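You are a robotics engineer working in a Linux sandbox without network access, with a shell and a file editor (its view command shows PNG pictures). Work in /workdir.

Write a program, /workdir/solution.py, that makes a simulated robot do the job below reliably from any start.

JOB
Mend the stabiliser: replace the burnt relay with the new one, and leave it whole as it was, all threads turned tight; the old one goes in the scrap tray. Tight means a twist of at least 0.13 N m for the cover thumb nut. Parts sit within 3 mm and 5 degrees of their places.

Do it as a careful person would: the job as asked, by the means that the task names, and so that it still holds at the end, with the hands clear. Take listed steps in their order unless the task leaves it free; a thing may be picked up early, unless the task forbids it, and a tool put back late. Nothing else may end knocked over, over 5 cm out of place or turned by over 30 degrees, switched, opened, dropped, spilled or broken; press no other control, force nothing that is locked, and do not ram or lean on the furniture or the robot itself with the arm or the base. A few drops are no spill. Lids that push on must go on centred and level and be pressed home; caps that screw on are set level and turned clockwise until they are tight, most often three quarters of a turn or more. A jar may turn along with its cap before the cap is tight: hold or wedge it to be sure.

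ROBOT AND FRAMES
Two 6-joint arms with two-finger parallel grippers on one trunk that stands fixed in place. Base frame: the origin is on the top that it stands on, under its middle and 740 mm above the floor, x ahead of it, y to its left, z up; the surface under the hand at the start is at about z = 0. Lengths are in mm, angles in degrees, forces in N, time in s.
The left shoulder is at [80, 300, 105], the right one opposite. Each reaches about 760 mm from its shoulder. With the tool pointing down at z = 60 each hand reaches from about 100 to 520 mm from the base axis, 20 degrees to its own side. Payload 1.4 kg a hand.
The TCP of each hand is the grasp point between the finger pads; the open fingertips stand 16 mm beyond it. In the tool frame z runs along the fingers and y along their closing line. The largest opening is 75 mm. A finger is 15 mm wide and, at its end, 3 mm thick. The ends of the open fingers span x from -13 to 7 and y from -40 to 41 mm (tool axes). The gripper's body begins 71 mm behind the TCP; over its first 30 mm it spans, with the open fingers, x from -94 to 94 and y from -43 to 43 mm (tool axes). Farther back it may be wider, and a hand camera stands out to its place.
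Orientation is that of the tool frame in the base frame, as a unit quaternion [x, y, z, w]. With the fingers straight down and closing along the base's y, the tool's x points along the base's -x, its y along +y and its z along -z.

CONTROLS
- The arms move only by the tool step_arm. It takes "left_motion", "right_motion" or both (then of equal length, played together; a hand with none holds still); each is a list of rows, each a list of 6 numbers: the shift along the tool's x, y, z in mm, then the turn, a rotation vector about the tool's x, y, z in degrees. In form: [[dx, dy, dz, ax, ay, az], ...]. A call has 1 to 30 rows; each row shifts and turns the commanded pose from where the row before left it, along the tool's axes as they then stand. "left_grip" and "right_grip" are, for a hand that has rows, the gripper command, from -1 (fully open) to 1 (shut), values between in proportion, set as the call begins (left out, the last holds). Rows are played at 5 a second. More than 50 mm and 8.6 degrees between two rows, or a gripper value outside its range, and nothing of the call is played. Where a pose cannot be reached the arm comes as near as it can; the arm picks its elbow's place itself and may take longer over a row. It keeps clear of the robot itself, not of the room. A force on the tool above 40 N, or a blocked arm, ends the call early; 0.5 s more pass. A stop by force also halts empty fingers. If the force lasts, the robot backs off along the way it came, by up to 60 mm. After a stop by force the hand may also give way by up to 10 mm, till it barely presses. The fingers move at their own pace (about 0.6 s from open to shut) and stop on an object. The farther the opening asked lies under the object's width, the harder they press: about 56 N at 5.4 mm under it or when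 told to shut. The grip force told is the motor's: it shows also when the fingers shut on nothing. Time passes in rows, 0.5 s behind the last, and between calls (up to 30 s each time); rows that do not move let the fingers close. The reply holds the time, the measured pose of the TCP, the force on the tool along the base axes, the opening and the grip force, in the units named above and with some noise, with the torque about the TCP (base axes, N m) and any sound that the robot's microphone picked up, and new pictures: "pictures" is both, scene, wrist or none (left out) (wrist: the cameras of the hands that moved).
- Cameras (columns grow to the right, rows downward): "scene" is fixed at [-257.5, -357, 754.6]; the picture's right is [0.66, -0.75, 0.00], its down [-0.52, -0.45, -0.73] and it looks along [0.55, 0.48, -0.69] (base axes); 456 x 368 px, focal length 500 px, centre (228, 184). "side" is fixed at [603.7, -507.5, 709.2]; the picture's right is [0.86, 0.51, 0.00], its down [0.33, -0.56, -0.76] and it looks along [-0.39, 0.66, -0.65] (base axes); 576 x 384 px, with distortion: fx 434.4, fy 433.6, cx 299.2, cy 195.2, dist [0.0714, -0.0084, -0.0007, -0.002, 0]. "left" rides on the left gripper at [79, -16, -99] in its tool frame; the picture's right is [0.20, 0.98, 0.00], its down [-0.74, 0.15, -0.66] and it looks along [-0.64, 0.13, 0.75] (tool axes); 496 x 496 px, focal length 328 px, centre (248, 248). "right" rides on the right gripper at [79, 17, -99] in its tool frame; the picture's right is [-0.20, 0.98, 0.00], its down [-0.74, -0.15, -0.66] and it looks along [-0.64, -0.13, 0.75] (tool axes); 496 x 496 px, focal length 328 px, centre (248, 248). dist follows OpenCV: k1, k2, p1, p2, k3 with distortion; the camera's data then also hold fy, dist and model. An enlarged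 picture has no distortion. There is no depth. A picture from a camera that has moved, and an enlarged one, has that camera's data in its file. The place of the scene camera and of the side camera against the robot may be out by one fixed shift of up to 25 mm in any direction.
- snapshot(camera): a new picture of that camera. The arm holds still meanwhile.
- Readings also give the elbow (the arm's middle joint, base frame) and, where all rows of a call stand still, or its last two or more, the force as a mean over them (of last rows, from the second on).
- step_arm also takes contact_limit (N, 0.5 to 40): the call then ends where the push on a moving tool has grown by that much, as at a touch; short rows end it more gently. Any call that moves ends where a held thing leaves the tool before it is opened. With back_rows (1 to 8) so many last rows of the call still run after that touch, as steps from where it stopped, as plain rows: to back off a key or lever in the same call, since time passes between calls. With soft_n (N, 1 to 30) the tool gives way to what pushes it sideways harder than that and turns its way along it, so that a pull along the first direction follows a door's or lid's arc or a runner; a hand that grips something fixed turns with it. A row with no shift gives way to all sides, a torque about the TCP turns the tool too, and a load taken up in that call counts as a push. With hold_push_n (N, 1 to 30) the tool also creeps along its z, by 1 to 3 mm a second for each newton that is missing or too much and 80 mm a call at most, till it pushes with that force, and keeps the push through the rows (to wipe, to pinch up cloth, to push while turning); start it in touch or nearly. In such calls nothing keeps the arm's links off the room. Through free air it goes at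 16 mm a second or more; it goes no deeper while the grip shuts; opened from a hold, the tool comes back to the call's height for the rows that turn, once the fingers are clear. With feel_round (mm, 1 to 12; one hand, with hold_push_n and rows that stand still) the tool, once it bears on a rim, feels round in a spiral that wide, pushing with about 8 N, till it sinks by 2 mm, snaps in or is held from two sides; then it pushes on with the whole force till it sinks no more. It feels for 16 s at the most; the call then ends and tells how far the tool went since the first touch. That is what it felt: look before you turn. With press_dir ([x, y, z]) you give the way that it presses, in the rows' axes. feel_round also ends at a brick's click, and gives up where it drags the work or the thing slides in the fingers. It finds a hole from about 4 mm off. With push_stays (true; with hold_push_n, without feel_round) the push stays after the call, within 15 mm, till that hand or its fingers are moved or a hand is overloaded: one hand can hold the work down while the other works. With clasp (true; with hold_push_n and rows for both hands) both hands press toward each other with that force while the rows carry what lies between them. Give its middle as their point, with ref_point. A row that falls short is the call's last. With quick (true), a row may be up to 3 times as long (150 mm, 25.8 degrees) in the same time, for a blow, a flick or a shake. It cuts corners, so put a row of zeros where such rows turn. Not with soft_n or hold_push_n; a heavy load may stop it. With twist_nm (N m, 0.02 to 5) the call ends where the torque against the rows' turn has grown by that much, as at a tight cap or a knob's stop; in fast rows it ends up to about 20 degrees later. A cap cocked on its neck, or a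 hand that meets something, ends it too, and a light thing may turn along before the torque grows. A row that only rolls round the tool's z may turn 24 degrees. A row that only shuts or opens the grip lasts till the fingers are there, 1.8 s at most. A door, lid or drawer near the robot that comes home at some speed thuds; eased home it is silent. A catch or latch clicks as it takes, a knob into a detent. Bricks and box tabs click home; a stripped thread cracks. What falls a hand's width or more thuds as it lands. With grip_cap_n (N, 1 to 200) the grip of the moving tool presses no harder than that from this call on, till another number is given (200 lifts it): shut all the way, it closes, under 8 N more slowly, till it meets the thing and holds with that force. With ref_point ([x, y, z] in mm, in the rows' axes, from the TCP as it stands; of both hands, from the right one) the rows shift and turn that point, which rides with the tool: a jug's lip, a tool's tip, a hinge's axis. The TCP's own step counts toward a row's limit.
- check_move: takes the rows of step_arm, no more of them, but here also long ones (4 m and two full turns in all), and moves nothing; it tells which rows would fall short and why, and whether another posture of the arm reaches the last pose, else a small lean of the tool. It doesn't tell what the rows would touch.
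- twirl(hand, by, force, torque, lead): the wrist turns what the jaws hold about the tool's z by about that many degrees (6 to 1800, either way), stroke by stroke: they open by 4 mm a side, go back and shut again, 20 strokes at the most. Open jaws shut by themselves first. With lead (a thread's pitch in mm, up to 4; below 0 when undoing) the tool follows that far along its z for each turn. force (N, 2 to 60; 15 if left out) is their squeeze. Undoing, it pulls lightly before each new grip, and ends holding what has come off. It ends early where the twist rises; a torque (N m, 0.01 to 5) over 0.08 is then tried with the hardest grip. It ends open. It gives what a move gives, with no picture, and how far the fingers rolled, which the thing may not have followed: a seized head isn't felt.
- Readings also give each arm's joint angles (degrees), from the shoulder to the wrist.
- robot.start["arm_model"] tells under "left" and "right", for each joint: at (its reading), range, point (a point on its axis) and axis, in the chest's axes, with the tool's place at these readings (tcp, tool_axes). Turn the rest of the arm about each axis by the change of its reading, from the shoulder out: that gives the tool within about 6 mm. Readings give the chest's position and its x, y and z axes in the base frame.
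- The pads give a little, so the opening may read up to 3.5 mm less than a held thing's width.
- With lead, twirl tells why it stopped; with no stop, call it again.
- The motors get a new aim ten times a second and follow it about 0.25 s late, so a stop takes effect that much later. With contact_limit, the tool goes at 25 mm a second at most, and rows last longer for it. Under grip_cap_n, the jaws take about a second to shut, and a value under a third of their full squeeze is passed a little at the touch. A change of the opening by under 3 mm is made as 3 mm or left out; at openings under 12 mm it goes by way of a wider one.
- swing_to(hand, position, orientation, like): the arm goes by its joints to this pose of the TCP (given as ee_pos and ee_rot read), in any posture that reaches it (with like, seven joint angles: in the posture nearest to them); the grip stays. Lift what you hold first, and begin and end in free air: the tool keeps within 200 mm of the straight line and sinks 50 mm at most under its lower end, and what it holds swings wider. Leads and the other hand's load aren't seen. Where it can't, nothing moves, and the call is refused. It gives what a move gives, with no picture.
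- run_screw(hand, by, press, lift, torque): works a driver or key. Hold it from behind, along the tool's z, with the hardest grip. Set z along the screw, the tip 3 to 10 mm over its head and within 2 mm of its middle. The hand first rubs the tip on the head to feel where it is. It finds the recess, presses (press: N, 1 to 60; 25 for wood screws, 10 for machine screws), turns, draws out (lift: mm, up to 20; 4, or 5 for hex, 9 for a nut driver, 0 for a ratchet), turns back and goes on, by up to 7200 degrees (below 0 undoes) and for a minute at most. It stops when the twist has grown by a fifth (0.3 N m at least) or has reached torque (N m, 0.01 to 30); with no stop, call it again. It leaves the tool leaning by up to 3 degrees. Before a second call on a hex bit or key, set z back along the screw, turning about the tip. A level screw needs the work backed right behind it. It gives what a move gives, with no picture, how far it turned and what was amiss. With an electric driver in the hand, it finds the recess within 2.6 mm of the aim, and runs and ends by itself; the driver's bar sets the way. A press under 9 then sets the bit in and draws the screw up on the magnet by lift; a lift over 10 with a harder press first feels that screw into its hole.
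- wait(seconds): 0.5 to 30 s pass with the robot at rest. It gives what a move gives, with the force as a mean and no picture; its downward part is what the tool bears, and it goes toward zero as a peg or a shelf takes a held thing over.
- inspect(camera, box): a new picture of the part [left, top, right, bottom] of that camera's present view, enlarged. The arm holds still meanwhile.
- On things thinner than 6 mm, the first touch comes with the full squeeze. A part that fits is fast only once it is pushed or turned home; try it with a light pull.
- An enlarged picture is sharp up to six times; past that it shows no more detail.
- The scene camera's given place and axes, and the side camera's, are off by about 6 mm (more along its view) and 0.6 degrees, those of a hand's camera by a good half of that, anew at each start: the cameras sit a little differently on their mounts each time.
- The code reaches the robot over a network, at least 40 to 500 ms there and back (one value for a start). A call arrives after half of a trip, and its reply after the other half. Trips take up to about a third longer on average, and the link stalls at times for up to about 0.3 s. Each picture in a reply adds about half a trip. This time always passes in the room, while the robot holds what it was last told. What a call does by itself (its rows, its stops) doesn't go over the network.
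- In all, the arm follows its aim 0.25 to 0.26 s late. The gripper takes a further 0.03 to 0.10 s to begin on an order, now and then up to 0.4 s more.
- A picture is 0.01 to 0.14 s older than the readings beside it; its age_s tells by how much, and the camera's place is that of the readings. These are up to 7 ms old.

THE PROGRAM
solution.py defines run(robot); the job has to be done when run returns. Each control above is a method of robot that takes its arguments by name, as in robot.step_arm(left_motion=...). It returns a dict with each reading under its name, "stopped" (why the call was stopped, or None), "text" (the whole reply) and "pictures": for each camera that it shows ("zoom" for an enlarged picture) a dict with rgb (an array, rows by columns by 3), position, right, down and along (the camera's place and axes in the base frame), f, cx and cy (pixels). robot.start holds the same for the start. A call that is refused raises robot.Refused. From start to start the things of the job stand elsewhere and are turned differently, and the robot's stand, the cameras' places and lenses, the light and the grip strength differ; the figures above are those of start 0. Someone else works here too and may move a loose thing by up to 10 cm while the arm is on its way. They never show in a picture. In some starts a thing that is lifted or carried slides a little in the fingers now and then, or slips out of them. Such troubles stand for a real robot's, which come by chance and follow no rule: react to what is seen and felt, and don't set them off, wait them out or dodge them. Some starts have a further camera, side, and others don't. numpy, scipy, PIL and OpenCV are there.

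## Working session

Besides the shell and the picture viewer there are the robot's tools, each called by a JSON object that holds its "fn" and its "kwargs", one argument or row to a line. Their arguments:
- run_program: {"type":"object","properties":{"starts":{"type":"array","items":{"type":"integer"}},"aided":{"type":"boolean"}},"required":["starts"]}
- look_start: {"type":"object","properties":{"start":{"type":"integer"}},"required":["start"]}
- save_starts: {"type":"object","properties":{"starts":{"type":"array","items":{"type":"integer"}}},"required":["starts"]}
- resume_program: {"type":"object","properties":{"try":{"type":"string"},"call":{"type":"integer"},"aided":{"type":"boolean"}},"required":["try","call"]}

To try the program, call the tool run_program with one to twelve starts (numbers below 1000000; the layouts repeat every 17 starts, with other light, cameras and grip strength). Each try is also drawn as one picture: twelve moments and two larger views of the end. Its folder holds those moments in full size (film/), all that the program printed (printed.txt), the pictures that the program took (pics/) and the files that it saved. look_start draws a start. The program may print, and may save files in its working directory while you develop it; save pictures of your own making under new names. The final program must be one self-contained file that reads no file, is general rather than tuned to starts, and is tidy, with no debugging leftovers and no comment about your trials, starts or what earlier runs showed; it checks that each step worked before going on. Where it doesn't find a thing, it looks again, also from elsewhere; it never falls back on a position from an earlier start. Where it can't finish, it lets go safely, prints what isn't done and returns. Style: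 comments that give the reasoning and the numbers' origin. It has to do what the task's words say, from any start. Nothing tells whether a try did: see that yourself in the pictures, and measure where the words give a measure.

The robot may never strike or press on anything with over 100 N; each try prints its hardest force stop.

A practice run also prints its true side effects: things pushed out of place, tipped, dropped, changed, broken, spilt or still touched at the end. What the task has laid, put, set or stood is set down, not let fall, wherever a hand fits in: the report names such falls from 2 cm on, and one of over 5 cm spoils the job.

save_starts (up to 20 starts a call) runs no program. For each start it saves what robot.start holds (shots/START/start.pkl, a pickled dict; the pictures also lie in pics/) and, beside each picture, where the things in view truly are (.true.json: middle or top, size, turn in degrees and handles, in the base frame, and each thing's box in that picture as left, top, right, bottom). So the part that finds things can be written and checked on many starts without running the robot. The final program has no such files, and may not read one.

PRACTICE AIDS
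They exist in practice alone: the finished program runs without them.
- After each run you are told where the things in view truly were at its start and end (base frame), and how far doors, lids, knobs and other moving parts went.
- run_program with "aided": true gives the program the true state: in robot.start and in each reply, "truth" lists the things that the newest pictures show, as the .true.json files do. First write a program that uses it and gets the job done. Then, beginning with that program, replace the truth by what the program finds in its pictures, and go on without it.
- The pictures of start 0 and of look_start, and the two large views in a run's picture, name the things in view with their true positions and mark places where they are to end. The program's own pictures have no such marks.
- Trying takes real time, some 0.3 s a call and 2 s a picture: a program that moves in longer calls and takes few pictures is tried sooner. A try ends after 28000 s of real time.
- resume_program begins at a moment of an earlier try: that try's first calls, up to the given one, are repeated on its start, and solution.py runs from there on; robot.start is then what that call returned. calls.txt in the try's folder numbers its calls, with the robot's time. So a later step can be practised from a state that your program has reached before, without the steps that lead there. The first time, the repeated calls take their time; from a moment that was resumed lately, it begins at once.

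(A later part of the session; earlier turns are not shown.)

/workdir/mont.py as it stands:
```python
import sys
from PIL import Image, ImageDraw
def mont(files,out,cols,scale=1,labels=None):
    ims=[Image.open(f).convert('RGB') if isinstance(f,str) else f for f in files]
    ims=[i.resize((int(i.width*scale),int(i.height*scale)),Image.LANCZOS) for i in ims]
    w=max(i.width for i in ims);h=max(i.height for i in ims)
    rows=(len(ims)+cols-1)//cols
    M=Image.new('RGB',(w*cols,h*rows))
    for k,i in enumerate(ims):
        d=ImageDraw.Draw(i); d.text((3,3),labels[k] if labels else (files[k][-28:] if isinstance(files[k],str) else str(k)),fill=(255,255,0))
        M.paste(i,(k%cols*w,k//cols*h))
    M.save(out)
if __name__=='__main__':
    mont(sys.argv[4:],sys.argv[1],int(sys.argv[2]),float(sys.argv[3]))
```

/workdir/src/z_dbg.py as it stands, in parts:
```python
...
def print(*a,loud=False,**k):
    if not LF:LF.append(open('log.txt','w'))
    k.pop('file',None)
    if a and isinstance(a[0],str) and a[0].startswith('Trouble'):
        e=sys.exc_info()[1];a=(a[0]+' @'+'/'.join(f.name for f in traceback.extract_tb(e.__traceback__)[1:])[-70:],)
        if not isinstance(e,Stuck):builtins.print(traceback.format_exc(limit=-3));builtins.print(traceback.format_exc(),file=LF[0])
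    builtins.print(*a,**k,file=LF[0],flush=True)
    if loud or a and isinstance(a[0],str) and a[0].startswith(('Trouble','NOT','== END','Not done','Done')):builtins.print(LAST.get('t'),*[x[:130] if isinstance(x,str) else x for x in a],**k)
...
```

{"fn": "run_program", "kwargs": {
  "starts": [178,179,180,181,182,183,184,185,186,187,188,189]
}}

```text
start 178: the program ran to its end; ended at 1218 s after 732 calls; force stops 0; side effects: none; picture: runs/067_start178/film.png
truly, at the start (base frame, mm): stabiliser cover middle [203.0, 10.0, 99.0], turned -90.0 degrees; new relay middle [329.0, -51.0, 18.0], turned -89.0 degrees; cover thumb nut middle [239.0, -62.0, 129.0], turned -90.0 degrees; cover thumb nut middle [167.0, 82.0, 129.0], turned -90.0 degrees; scrap top [188.0, -220.0, 4.0], turned -90.0 degrees; scrap tray middle [188.0, -220.0, 13.0], turned -90.0 degrees; relay holder middle [173.0, 210.0, 10.0], turned -90.0 degrees; leaflet middle [531.0, 65.0, 133.0], turned -94.0 degrees; voltage stabiliser middle [203.0, 10.0, 67.0], turned -90.0 degrees
truly, at the end (base frame, mm): stabiliser cover middle [202.0, 10.0, 99.0], turned -90.0 degrees; new relay middle [191.0, -36.0, 81.0], turned -90.0 degrees; cover thumb nut middle [239.0, -62.0, 128.0], turned -84.0 degrees; cover thumb nut middle [167.0, 82.0, 128.0], turned -24.0 degrees; scrap top [188.0, -220.0, 4.0], turned -90.0 degrees; scrap tray middle [188.0, -220.0, 13.0], turned -90.0 degrees; relay holder middle [172.0, 211.0, 10.0], turned -90.0 degrees; voltage stabiliser middle [203.0, 10.0, 67.0], turned -90.0 degrees; leaflet middle [531.0, 65.0, 133.0], turned -94.0 degrees
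Done.

start 179: the program ran to its end; ended at 1029 s after 748 calls; force stops 0; side effects: none; picture: runs/067_start179/film.png
truly, at the start (base frame, mm): stabiliser cover middle [253.0, 10.0, 99.0], turned -90.0 degrees; new relay middle [303.0, 280.0, 18.0], turned 1.0 degrees; cover thumb nut middle [289.0, -62.0, 129.0], turned -90.0 degrees; cover thumb nut middle [217.0, 82.0, 129.0], turned -90.0 degrees; scrap top [238.0, -220.0, 4.0], turned -90.0 degrees; scrap tray middle [238.0, -220.0, 13.0], turned -90.0 degrees; relay holder middle [223.0, 210.0, 10.0], turned -90.0 degrees; voltage stabiliser middle [253.0, 10.0, 67.0], turned -90.0 degrees; leaflet middle [601.0, -28.0, 133.0], turned -97.0 degrees
truly, at the end (base frame, mm): stabiliser cover middle [252.0, 11.0, 99.0], turned -90.0 degrees; new relay middle [242.0, -36.0, 81.0], turned -89.0 degrees; cover thumb nut middle [289.0, -62.0, 128.0], turned 78.0 degrees; cover thumb nut middle [217.0, 82.0, 129.0], turned -42.0 degrees; burnt relay middle [236.0, -206.0, 22.0], turned -93.0 degrees; scrap top [238.0, -220.0, 4.0], turned -90.0 degrees; scrap tray middle [238.0, -220.0, 13.0], turned -90.0 degrees; relay holder middle [224.0, 212.0, 10.0], turned -90.0 degrees; voltage stabiliser middle [253.0, 10.0, 67.0], turned -90.0 degrees
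Done.

start 180: the program ran to its end; ended at 1487 s after 877 calls; force stops 0; side effects: none; picture: runs/067_start180/film.png
truly, at the start (base frame, mm): stabiliser cover middle [203.0, 60.0, 99.0], turned -90.0 degrees; new relay middle [263.0, 338.0, 18.0], turned 153.0 degrees; cover thumb nut middle [239.0, -12.0, 129.0], turned -90.0 degrees; cover thumb nut middle [167.0, 132.0, 129.0], turned -90.0 degrees; scrap top [188.0, -170.0, 4.0], turned -90.0 degrees; relay holder middle [173.0, 260.0, 10.0], turned -90.0 degrees; leaflet middle [515.0, 53.0, 133.0], turned -93.0 degrees; scrap tray middle [188.0, -170.0, 13.0], turned -90.0 degrees; voltage stabiliser middle [203.0, 60.0, 67.0], turned -90.0 degrees
truly, at the end (base frame, mm): stabiliser cover middle [206.0, 62.0, 99.0], turned -93.0 degrees; new relay middle [192.0, 17.0, 81.0], turned -93.0 degrees; cover thumb nut middle [238.0, -12.0, 128.0], turned 101.0 degrees; cover thumb nut middle [174.0, 136.0, 128.0], turned 54.0 degrees; burnt relay middle [197.0, -171.0, 22.0], turned 75.0 degrees; scrap top [188.0, -170.0, 4.0], turned -90.0 degrees; relay holder middle [172.0, 258.0, 10.0], turned -90.0 degrees; scrap tray middle [188.0, -170.0, 13.0], turned -90.0 degrees; voltage stabiliser middle [206.0, 62.0, 67.0], turned -93.0 degrees; leaflet middle [515.0, 53.0, 133.0], turned -93.0 degrees
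Trouble: the first nut slipped out of the fingers.
Trouble: the first nut isn't on its stud.
Trouble: the first nut isn't on its stud.
Trouble: the first nut isn't on its stud.
Trouble: the cover doesn't show in its place.
Done.

start 181: the program ran to its end; ended at 1214 s after 685 calls; force stops 0; side effects: none; picture: runs/067_start181/film.png
truly, at the start (base frame, mm): stabiliser cover middle [253.0, -90.0, 99.0], turned -90.0 degrees; new relay middle [109.0, 83.0, 18.0], turned 164.0 degrees; cover thumb nut middle [289.0, -162.0, 129.0], turned -90.0 degrees; cover thumb nut middle [217.0, -18.0, 129.0], turned -90.0 degrees; scrap top [238.0, -320.0, 4.0], turned -90.0 degrees; scrap tray middle [238.0, -320.0, 13.0], turned -90.0 degrees; voltage stabiliser middle [253.0, -90.0, 67.0], turned -90.0 degrees; relay holder middle [223.0, 110.0, 10.0], turned -90.0 degrees; leaflet middle [580.0, -45.0, 133.0], turned -87.0 degrees
truly, at the end (base frame, mm): stabiliser cover middle [253.0, -90.0, 99.0], turned -90.0 degrees; new relay middle [241.0, -136.0, 81.0], turned -90.0 degrees; cover thumb nut middle [289.0, -162.0, 128.0], turned 119.0 degrees; cover thumb nut middle [217.0, -18.0, 128.0], turned 101.0 degrees; burnt relay middle [246.0, -323.0, 22.0], turned -48.0 degrees; scrap top [238.0, -320.0, 4.0], turned -90.0 degrees; scrap tray middle [238.0, -320.0, 13.0], turned -90.0 degrees; relay holder middle [225.0, 110.0, 10.0], turned -90.0 degrees; voltage stabiliser middle [253.0, -90.0, 67.0], turned -90.0 degrees
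Done.

start 182: the program ran to its end; ended at 1503 s after 782 calls; force stops 0; side effects: none; picture: runs/067_start182/film.png
truly, at the start (base frame, mm): stabiliser cover middle [253.0, 10.0, 99.0], turned -90.0 degrees; new relay middle [104.0, 117.0, 18.0], turned 0.0 degrees; cover thumb nut middle [289.0, -62.0, 129.0], turned -90.0 degrees; cover thumb nut middle [217.0, 82.0, 129.0], turned -90.0 degrees; scrap top [238.0, -220.0, 4.0], turned -90.0 degrees; scrap tray middle [238.0, -220.0, 13.0], turned -90.0 degrees; relay holder middle [223.0, 210.0, 10.0], turned -90.0 degrees; leaflet middle [572.0, 52.0, 133.0], turned -71.0 degrees; voltage stabiliser middle [253.0, 10.0, 67.0], turned -90.0 degrees
truly, at the end (base frame, mm): stabiliser cover middle [253.0, 11.0, 99.0], turned -90.0 degrees; new relay middle [241.0, -36.0, 81.0], turned -90.0 degrees; cover thumb nut middle [289.0, -62.0, 128.0], turned 86.0 degrees; cover thumb nut middle [217.0, 82.0, 129.0], turned 132.0 degrees; burnt relay middle [238.0, -211.0, 22.0], turned 180.0 degrees; scrap top [238.0, -220.0, 4.0], turned -90.0 degrees; scrap tray middle [238.0, -220.0, 13.0], turned -90.0 degrees; relay holder middle [232.0, 210.0, 10.0], turned -86.0 degrees; voltage stabiliser middle [253.0, 10.0, 67.0], turned -90.0 degrees
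Trouble: the left hand can't hold the stabiliser down.
Trouble: the new relay slipped out of the fingers.
Done.

start 183: the program ran to its end; ended at 1210 s after 726 calls; force stops 0; side effects: none; picture: runs/067_start183/film.png
truly, at the start (base frame, mm): stabiliser cover middle [203.0, 60.0, 99.0], turned -90.0 degrees; new relay middle [284.0, 257.0, 18.0], turned -14.0 degrees; cover thumb nut middle [239.0, -12.0, 129.0], turned -90.0 degrees; cover thumb nut middle [167.0, 132.0, 129.0], turned -90.0 degrees; scrap top [188.0, -170.0, 4.0], turned -90.0 degrees; relay holder middle [173.0, 260.0, 10.0], turned -90.0 degrees; leaflet middle [451.0, 164.0, 133.0], turned -91.0 degrees; voltage stabiliser middle [203.0, 60.0, 67.0], turned -90.0 degrees; scrap tray middle [188.0, -170.0, 13.0], turned -90.0 degrees
truly, at the end (base frame, mm): stabiliser cover middle [202.0, 61.0, 99.0], turned -90.0 degrees; new relay middle [191.0, 14.0, 81.0], turned -90.0 degrees; cover thumb nut middle [239.0, -12.0, 128.0], turned 115.0 degrees; cover thumb nut middle [167.0, 132.0, 128.0], turned 105.0 degrees; burnt relay middle [188.0, -168.0, 22.0], turned 75.0 degrees; scrap top [192.0, -170.0, 4.0], turned -90.0 degrees; relay holder middle [177.0, 262.0, 10.0], turned -89.0 degrees; scrap tray middle [192.0, -170.0, 13.0], turned -90.0 degrees; leaflet middle [451.0, 164.0, 133.0], turned -91.0 degrees; voltage stabiliser middle [203.0, 60.0, 67.0], turned -90.0 degrees
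Done.

start 184: the program ran to its end; ended at 1248 s after 765 calls; force stops 0; side effects: none; picture: runs/067_start184/film.png
truly, at the start (base frame, mm): stabiliser cover middle [253.0, 10.0, 99.0], turned -90.0 degrees; new relay middle [321.0, 210.0, 18.0], turned 156.0 degrees; cover thumb nut middle [289.0, -62.0, 129.0], turned -90.0 degrees; cover thumb nut middle [217.0, 82.0, 129.0], turned -90.0 degrees; scrap top [238.0, -220.0, 4.0], turned -90.0 degrees; scrap tray middle [238.0, -220.0, 13.0], turned -90.0 degrees; relay holder middle [223.0, 210.0, 10.0], turned -90.0 degrees; leaflet middle [474.0, -10.0, 133.0], turned -90.0 degrees; voltage stabiliser middle [253.0, 10.0, 67.0], turned -90.0 degrees
truly, at the end (base frame, mm): stabiliser cover middle [253.0, 11.0, 99.0], turned -90.0 degrees; new relay middle [241.0, -36.0, 81.0], turned -90.0 degrees; cover thumb nut middle [289.0, -62.0, 128.0], turned 29.0 degrees; cover thumb nut middle [217.0, 82.0, 128.0], turned -47.0 degrees; scrap top [238.0, -220.0, 4.0], turned -90.0 degrees; scrap tray middle [238.0, -220.0, 13.0], turned -90.0 degrees; relay holder middle [221.0, 208.0, 10.0], turned -90.0 degrees; voltage stabiliser middle [253.0, 10.0, 67.0], turned -90.0 degrees; leaflet middle [474.0, -10.0, 133.0], turned -90.0 degrees
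Done.

start 185: the program ran to its end; ended at 989 s after 676 calls; force stops 0; side effects: none; picture: runs/067_start185/film.png
truly, at the start (base frame, mm): stabiliser cover middle [253.0, 10.0, 99.0], turned -90.0 degrees; new relay middle [131.0, 231.0, 18.0], turned -5.0 degrees; cover thumb nut middle [289.0, -62.0, 129.0], turned -90.0 degrees; cover thumb nut middle [217.0, 82.0, 129.0], turned -90.0 degrees; scrap top [238.0, -220.0, 4.0], turned -90.0 degrees; scrap tray middle [238.0, -220.0, 13.0], turned -90.0 degrees; leaflet middle [499.0, -105.0, 133.0], turned -85.0 degrees; relay holder middle [223.0, 210.0, 10.0], turned -90.0 degrees; voltage stabiliser middle [253.0, 10.0, 67.0], turned -90.0 degrees
truly, at the end (base frame, mm): stabiliser cover middle [254.0, 10.0, 99.0], turned -90.0 degrees; new relay middle [241.0, -36.0, 81.0], turned -90.0 degrees; cover thumb nut middle [289.0, -62.0, 128.0], turned 112.0 degrees; cover thumb nut middle [217.0, 82.0, 129.0], turned 3.0 degrees; burnt relay middle [238.0, -211.0, 22.0], turned -90.0 degrees; scrap top [238.0, -220.0, 4.0], turned -90.0 degrees; scrap tray middle [238.0, -220.0, 13.0], turned -90.0 degrees; relay holder middle [225.0, 207.0, 10.0], turned -90.0 degrees; leaflet middle [499.0, -105.0, 133.0], turned -85.0 degrees; voltage stabiliser middle [253.0, 10.0, 67.0], turned -90.0 degrees
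Done.

start 186: the program ran to its end; ended at 1175 s after 731 calls; force stops 0; side effects: none; picture: runs/067_start186/film.png
truly, at the start (base frame, mm): stabiliser cover middle [253.0, -90.0, 99.0], turned -90.0 degrees; new relay middle [94.0, 168.0, 18.0], turned 178.0 degrees; cover thumb nut middle [289.0, -162.0, 129.0], turned -90.0 degrees; cover thumb nut middle [217.0, -18.0, 129.0], turned -90.0 degrees; scrap top [238.0, -320.0, 4.0], turned -90.0 degrees; leaflet middle [470.0, -42.0, 133.0], turned -89.0 degrees; voltage stabiliser middle [253.0, -90.0, 67.0], turned -90.0 degrees; scrap tray middle [238.0, -320.0, 13.0], turned -90.0 degrees; relay holder middle [107.0, 120.0, 10.0], turned -87.0 degrees
truly, at the end (base frame, mm): stabiliser cover middle [253.0, -90.0, 99.0], turned -90.0 degrees; new relay middle [241.0, -136.0, 81.0], turned -90.0 degrees; cover thumb nut middle [289.0, -162.0, 128.0], turned 124.0 degrees; cover thumb nut middle [217.0, -18.0, 128.0], turned -49.0 degrees; burnt relay middle [241.0, -312.0, 22.0], turned -121.0 degrees; scrap top [239.0, -319.0, 4.0], turned -90.0 degrees; scrap tray middle [239.0, -319.0, 13.0], turned -90.0 degrees; voltage stabiliser middle [253.0, -90.0, 67.0], turned -90.0 degrees; relay holder middle [105.0, 115.0, 10.0], turned -87.0 degrees; leaflet middle [470.0, -42.0, 133.0], turned -89.0 degrees
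Done.

start 187: the program ran to its end; ended at 1104 s after 718 calls; force stops 0; side effects: none; picture: runs/067_start187/film.png
truly, at the start (base frame, mm): stabiliser cover middle [253.0, 10.0, 99.0], turned -90.0 degrees; new relay middle [359.0, 175.0, 18.0], turned 20.0 degrees; cover thumb nut middle [289.0, -62.0, 129.0], turned -90.0 degrees; cover thumb nut middle [217.0, 82.0, 129.0], turned -90.0 degrees; scrap top [238.0, -220.0, 4.0], turned -90.0 degrees; scrap tray middle [238.0, -220.0, 13.0], turned -90.0 degrees; relay holder middle [223.0, 210.0, 10.0], turned -90.0 degrees; leaflet middle [547.0, 65.0, 133.0], turned -99.0 degrees; voltage stabiliser middle [253.0, 10.0, 67.0], turned -90.0 degrees
truly, at the end (base frame, mm): stabiliser cover middle [253.0, 10.0, 99.0], turned -90.0 degrees; new relay middle [241.0, -36.0, 81.0], turned -90.0 degrees; cover thumb nut middle [289.0, -62.0, 128.0], turned -90.0 degrees; cover thumb nut middle [217.0, 82.0, 128.0], turned -46.0 degrees; burnt relay middle [248.0, -225.0, 22.0], turned -31.0 degrees; scrap top [239.0, -220.0, 4.0], turned -90.0 degrees; scrap tray middle [239.0, -220.0, 13.0], turned -90.0 degrees; relay holder middle [227.0, 211.0, 10.0], turned -90.0 degrees; voltage stabiliser middle [253.0, 10.0, 67.0], turned -90.0 degrees; leaflet middle [547.0, 65.0, 133.0], turned -99.0 degrees
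Trouble: the cover slipped out of the fingers.
Done.

start 188: the program ran to its end; ended at 1425 s after 786 calls; force stops 0; side effects: none; picture: runs/067_start188/film.png
truly, at the start (base frame, mm): stabiliser cover middle [203.0, 60.0, 99.0], turned -90.0 degrees; new relay middle [7.0, 127.0, 18.0], turned -131.0 degrees; cover thumb nut middle [239.0, -12.0, 129.0], turned -90.0 degrees; cover thumb nut middle [167.0, 132.0, 129.0], turned -90.0 degrees; scrap top [188.0, -170.0, 4.0], turned -90.0 degrees; scrap tray middle [188.0, -170.0, 13.0], turned -90.0 degrees; relay holder middle [173.0, 260.0, 10.0], turned -90.0 degrees; leaflet middle [470.0, -48.0, 133.0], turned -104.0 degrees; voltage stabiliser middle [203.0, 60.0, 67.0], turned -90.0 degrees
truly, at the end (base frame, mm): stabiliser cover middle [203.0, 60.0, 99.0], turned -90.0 degrees; new relay middle [192.0, 14.0, 81.0], turned -90.0 degrees; cover thumb nut middle [239.0, -12.0, 128.0], turned 117.0 degrees; cover thumb nut middle [167.0, 132.0, 128.0], turned -9.0 degrees; burnt relay middle [196.0, -171.0, 22.0], turned 75.0 degrees; scrap top [189.0, -170.0, 4.0], turned -90.0 degrees; relay holder middle [170.0, 260.0, 10.0], turned -90.0 degrees; scrap tray middle [189.0, -170.0, 13.0], turned -90.0 degrees; voltage stabiliser middle [203.0, 60.0, 67.0], turned -90.0 degrees; leaflet middle [470.0, -48.0, 133.0], turned -104.0 degrees
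Trouble: the cover slipped out of the fingers.
Done.

start 189: the program ran to its end; ended at 1381 s after 742 calls; force stops 0; side effects: none; picture: runs/067_start189/film.png
truly, at the start (base frame, mm): stabiliser cover middle [253.0, -90.0, 99.0], turned -90.0 degrees; new relay middle [22.0, -100.0, 18.0], turned -1.0 degrees; cover thumb nut middle [289.0, -162.0, 129.0], turned -90.0 degrees; cover thumb nut middle [217.0, -18.0, 129.0], turned -90.0 degrees; scrap top [238.0, -320.0, 4.0], turned -90.0 degrees; scrap tray middle [238.0, -320.0, 13.0], turned -90.0 degrees; voltage stabiliser middle [253.0, -90.0, 67.0], turned -90.0 degrees; leaflet middle [493.0, -136.0, 133.0], turned -109.0 degrees; relay holder middle [223.0, 110.0, 10.0], turned -90.0 degrees
truly, at the end (base frame, mm): stabiliser cover middle [253.0, -90.0, 99.0], turned -90.0 degrees; new relay middle [241.0, -136.0, 81.0], turned -90.0 degrees; cover thumb nut middle [289.0, -162.0, 128.0], turned -63.0 degrees; cover thumb nut middle [217.0, -18.0, 129.0], turned -69.0 degrees; burnt relay middle [240.0, -311.0, 22.0], turned -109.0 degrees; scrap top [238.0, -319.0, 4.0], turned -90.0 degrees; scrap tray middle [238.0, -319.0, 13.0], turned -90.0 degrees; relay holder middle [225.0, 108.0, 10.0], turned -90.0 degrees; voltage stabiliser middle [253.0, -90.0, 67.0], turned -90.0 degrees; leaflet middle [493.0, -136.0, 133.0], turned -109.0 degrees
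Trouble: the new relay has slid too far in the fingers to be pressed home.
Done.
```

```bash
cd /workdir && cp solution.py old/solution_067.py; ls runs/067_start178/film runs/067_start180/pics | head -40; ls runs/067_start180/pics | wc -l; python3 mont.py v/a.png 4 0.75 runs/067_start178/film/0[89]*.png runs/067_start178/film/1*.png runs/067_start184/film/0[89]*.png runs/067_start184/film/1*.png; head -3 runs/067_start180/calls.txt; grep -n -i -E "left the tool|thud|crack" runs/067_start180/calls.txt | cut -c1-200
```

```text
runs/067_start178/film:
00_0s.png
01_41s.png
02_79s.png
03_136s.png
04_205s.png
05_285s.png
06_444s.png
07_578s.png
08_715s.png
09_882s.png
10_1034s.png
11_1218s.png

runs/067_start180/pics:
000_left.json
000_left.png
000_right.json
000_right.png
000_scene.json
000_scene.png
000_side.json
000_side.png
003_left.json
003_left.png
008_right.json
008_right.png
011_scene.json
011_scene.png
012_zoom.json
012_zoom.png
013_scene.json
013_scene.png
014_side.json
014_side.png
017_left.json
017_left.png
020_left.json
020_left.png
025_right.json
334
1 1.5 s step_arm
2 3.1 s step_arm
3 3.4 s snapshot
```

View /workdir/v/a.png

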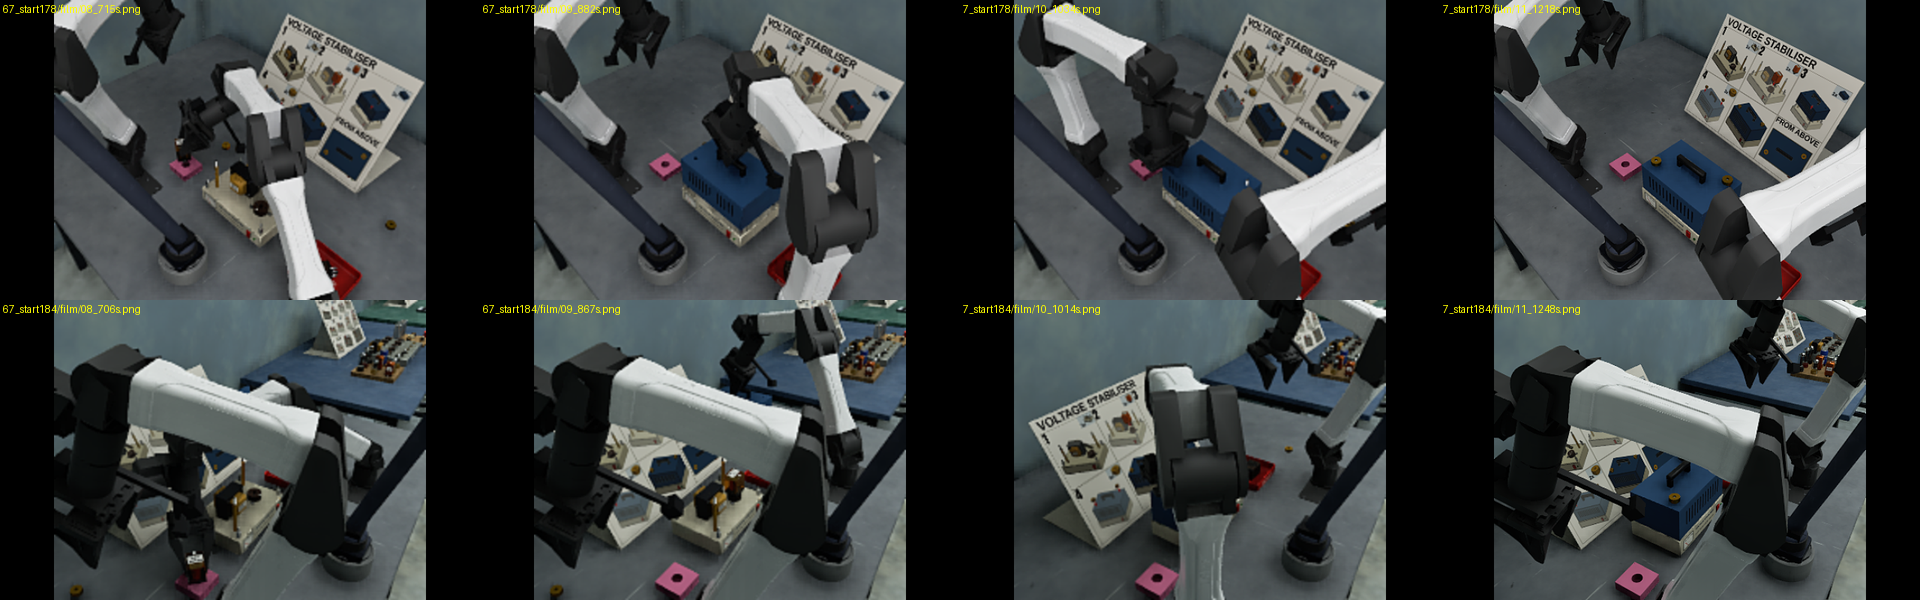

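```bash
cd /workdir && python3 -c "
from PIL import Image
ims=[Image.open(f'runs/067_start{s}/film.png') for s in (178,184)]
print(ims[0].size)
w,h=ims[0].size
o=Image.new('RGB',(w,h))
for i,m in enumerate(ims):o.paste(m.crop((0,h//2,w,h)),(0,i*h//2))
o.save('v/a.png')"; ls runs/067_start180/pics/*.png | sed 's/.*\///' | tr '\n' ' ' | cut -c1-2600; ls runs/067_start180/film
```

```text
(1280, 1000)
000_left.png 000_right.png 000_scene.png 000_side.png 003_left.png 008_right.png 011_scene.png 012_zoom.png 013_scene.png 014_side.png 017_left.png 020_left.png 025_right.png 027_right.png 033_left.png 036_left.png 038_left.png 041_left.png 043_left.png 046_left.png 048_left.png 056_right.png 061_right.png 063_right.png 066_right.png 068_right.png 071_right.png 073_right.png 078_zoom.png 079_zoom.png 080_scene.png 081_side.png 084_left.png 087_left.png 092_right.png 094_right.png 096_scene.png 097_zoom.png 098_scene.png 099_zoom.png 100_scene.png 101_zoom.png 103_zoom.png 108_zoom.png 109_zoom.png 110_zoom.png 115_zoom.png 116_zoom.png 117_zoom.png 122_zoom.png 125_zoom.png 182_scene.png 183_zoom.png 187_zoom.png 188_scene.png 189_zoom.png 191_zoom.png 192_zoom.png 193_zoom.png 197_zoom.png 199_zoom.png 207_zoom.png 214_scene.png 215_zoom.png 219_zoom.png 220_scene.png 221_zoom.png 223_zoom.png 224_zoom.png 225_zoom.png 228_zoom.png 230_zoom.png 248_zoom.png 254_scene.png 255_zoom.png 259_zoom.png 260_scene.png 261_zoom.png 263_zoom.png 264_zoom.png 265_zoom.png 268_zoom.png 270_zoom.png 283_zoom.png 290_scene.png 291_zoom.png 295_zoom.png 296_scene.png 297_zoom.png 299_zoom.png 300_zoom.png 301_zoom.png 304_zoom.png 306_zoom.png 345_zoom.png 361_zoom.png 368_zoom.png 371_zoom.png 422_zoom.png 438_zoom.png 443_zoom.png 448_zoom.png 464_zoom.png 474_zoom.png 480_zoom.png 481_zoom.png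 484_zoom.png 485_zoom.png 492_zoom.png 499_zoom.png 541_zoom.png 542_zoom.png 544_zoom.png 558_zoom.png 559_zoom.png 565_zoom.png 566_zoom.png 567_zoom.png 571_zoom.png 578_zoom.png 586_zoom.png 587_zoom.png 589_zoom.png 590_zoom.png 609_zoom.png 610_zoom.png 613_zoom.png 621_zoom.png 630_zoom.png 632_zoom.png 634_zoom.png 639_zoom.png 640_zoom.png 665_zoom.png 673_zoom.png 679_zoom.png 684_zoom.png 690_scene.png 691_side.png 692_zoom.png 696_zoom.png 697_zoom.png 698_zoom.png 703_zoom.png 709_zoom.png 712_zoom.png 726_zoom.png 727_zoom.png 730_zoom.png 731_zoom.png 754_zoom.png 761_zoom.png 769_zoom.png 778_zoom.png 779_zoom.png 782_zoom.png 783_zoom.png 844_zoom.png 845_zoom.png 851_zoom.png 859_zoom.png 867_zoom.png 868_zoom.png 873_zoom.png 874_zoom.png 928_zoom.png 929_zoom.png 
00_0s.png
01_39s.png
02_119s.png
03_174s.png
04_274s.png
05_382s.png
06_520s.png
07_645s.png
08_795s.png
09_979s.png
10_1298s.png
11_1487s.png
```

View /workdir/v/a.png

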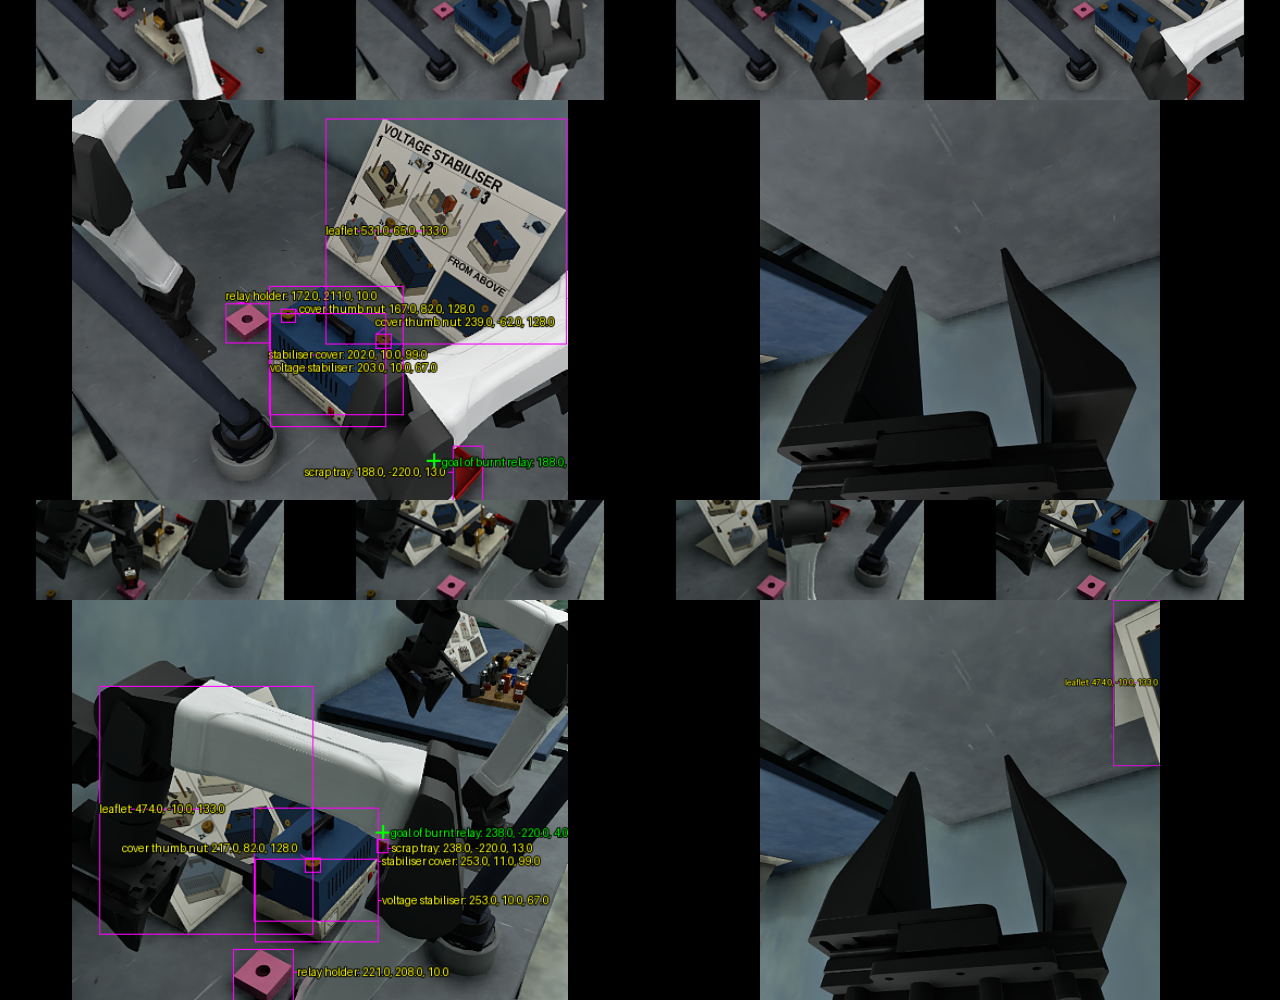

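```bash
cd /workdir && p=runs/067_start180/pics; python3 mont.py v/a.png 4 0.7 $p/{125,187,191,193,199,207,223,230,248,263,283,299}_zoom.png; sed -n '120,260p' runs/067_start180/calls.txt | tr '\n' ';' | sed 's/ s step_arm//g' | cut -c1-2500
cat > x/tray.py <<'EOF'
import sys,glob,numpy as np
from PIL import Image
from mont import mont
out=[]
for r in sys.argv[1:]:
    fs=sorted(glob.glob(f'runs/{r}/pics/*_zoom.png'));best=None
    for f in fs:
        a=np.asarray(Image.open(f).convert('RGB')).astype(float)
        red=((a[...,0]>2.5*a[...,1])&(a[...,0]>2.5*a[...,2])&(a[...,0]>40)).mean()
        if red>.08:best=f
    out.append(best)
print(out);mont([Image.open(f) for f in out],'v/b.png',len(out),.7,out)
EOF
python3 -c "import sys;sys.argv=['','067_start178','067_start184'];exec(open('x/tray.py').read())"
```

```text
120 204.5;121 207.9;122 208.9;123 210.0;124 213.4;125 216.8;126 217.8;127 221.2;128 224.9;129 225.8;130 226.8;131 230.4;132 233.8;133 234.8;134 238.4;135 240.0;136 241.5;137 245.0;138 246.2;139 247.2;140 250.6;141 252.2;142 253.9;143 257.3;144 258.3;145 261.8;146 263.3;147 264.3;148 265.0;149 266.4;150 268.0;151 270.8;152 273.4;153 273.7 s snapshot;154 274.3 s inspect;155 277.6;156 279.6;157 281.3;158 281.6 s inspect;159 282.1 s snapshot;160 282.9 s inspect;161 285.2;162 285.4 s inspect;163 285.9 s inspect;164 291.3 s inspect;165 294.4;166 297.1;167 297.3 s inspect;168 298.5;169 298.7 s inspect;170 300.1;171 301.2;172 303.4;173 304.4;174 305.4;175 307.8;176 309.2;177 309.4 s inspect;178 311.2;179 312.6;180 314.3;181 316.5;182 318.7;183 319.0 s snapshot;184 319.6 s inspect;185 322.5;186 324.4;187 326.2;188 326.5 s inspect;189 327.0 s snapshot;190 327.7 s inspect;191 329.9;192 330.1 s inspect;193 330.6 s inspect;194 335.9 s inspect;195 338.8;196 342.0;197 342.3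 s inspect;198 343.5;199 343.7 s inspect;200 345.2;201 346.2;202 348.4;203 349.4;204 350.4;205 353.8;206 357.4;207 358.4;208 359.3;209 362.7;210 366.1;211 367.1;212 368.0;213 370.7;214 372.1;215 372.4 s inspect;216 374.1;217 375.5;218 377.1;219 379.2;220 381.5;221 381.7 s snapshot;222 382.4 s inspect;223 385.4;224 387.4;225 389.4;226 389.7 s inspect;227 390.2 s snapshot;228 390.8 s inspect;229 393.1;230 393.4 s inspect;231 393.9 s inspect;232 399.4 s inspect;233 402.6;234 405.2;235 405.7 s inspect;236 406.9;237 407.3 s inspect;238 408.6;239 409.6;240 411.8;241 412.8;242 413.8;243 417.2;244 420.6;245 421.6;246 422.6;247 425.9;248 427.7;249 428.0 s inspect;250 429.7;251 431.1;252 432.7;253 434.9;254 437.1;255 437.4 s snapshot;256 437.9 s inspect;257 440.9;258 442.7;259 444.5;260 444.8 s inspect;
['runs/067_start178/pics/399_zoom.png', 'runs/067_start184/pics/395_zoom.png']
```

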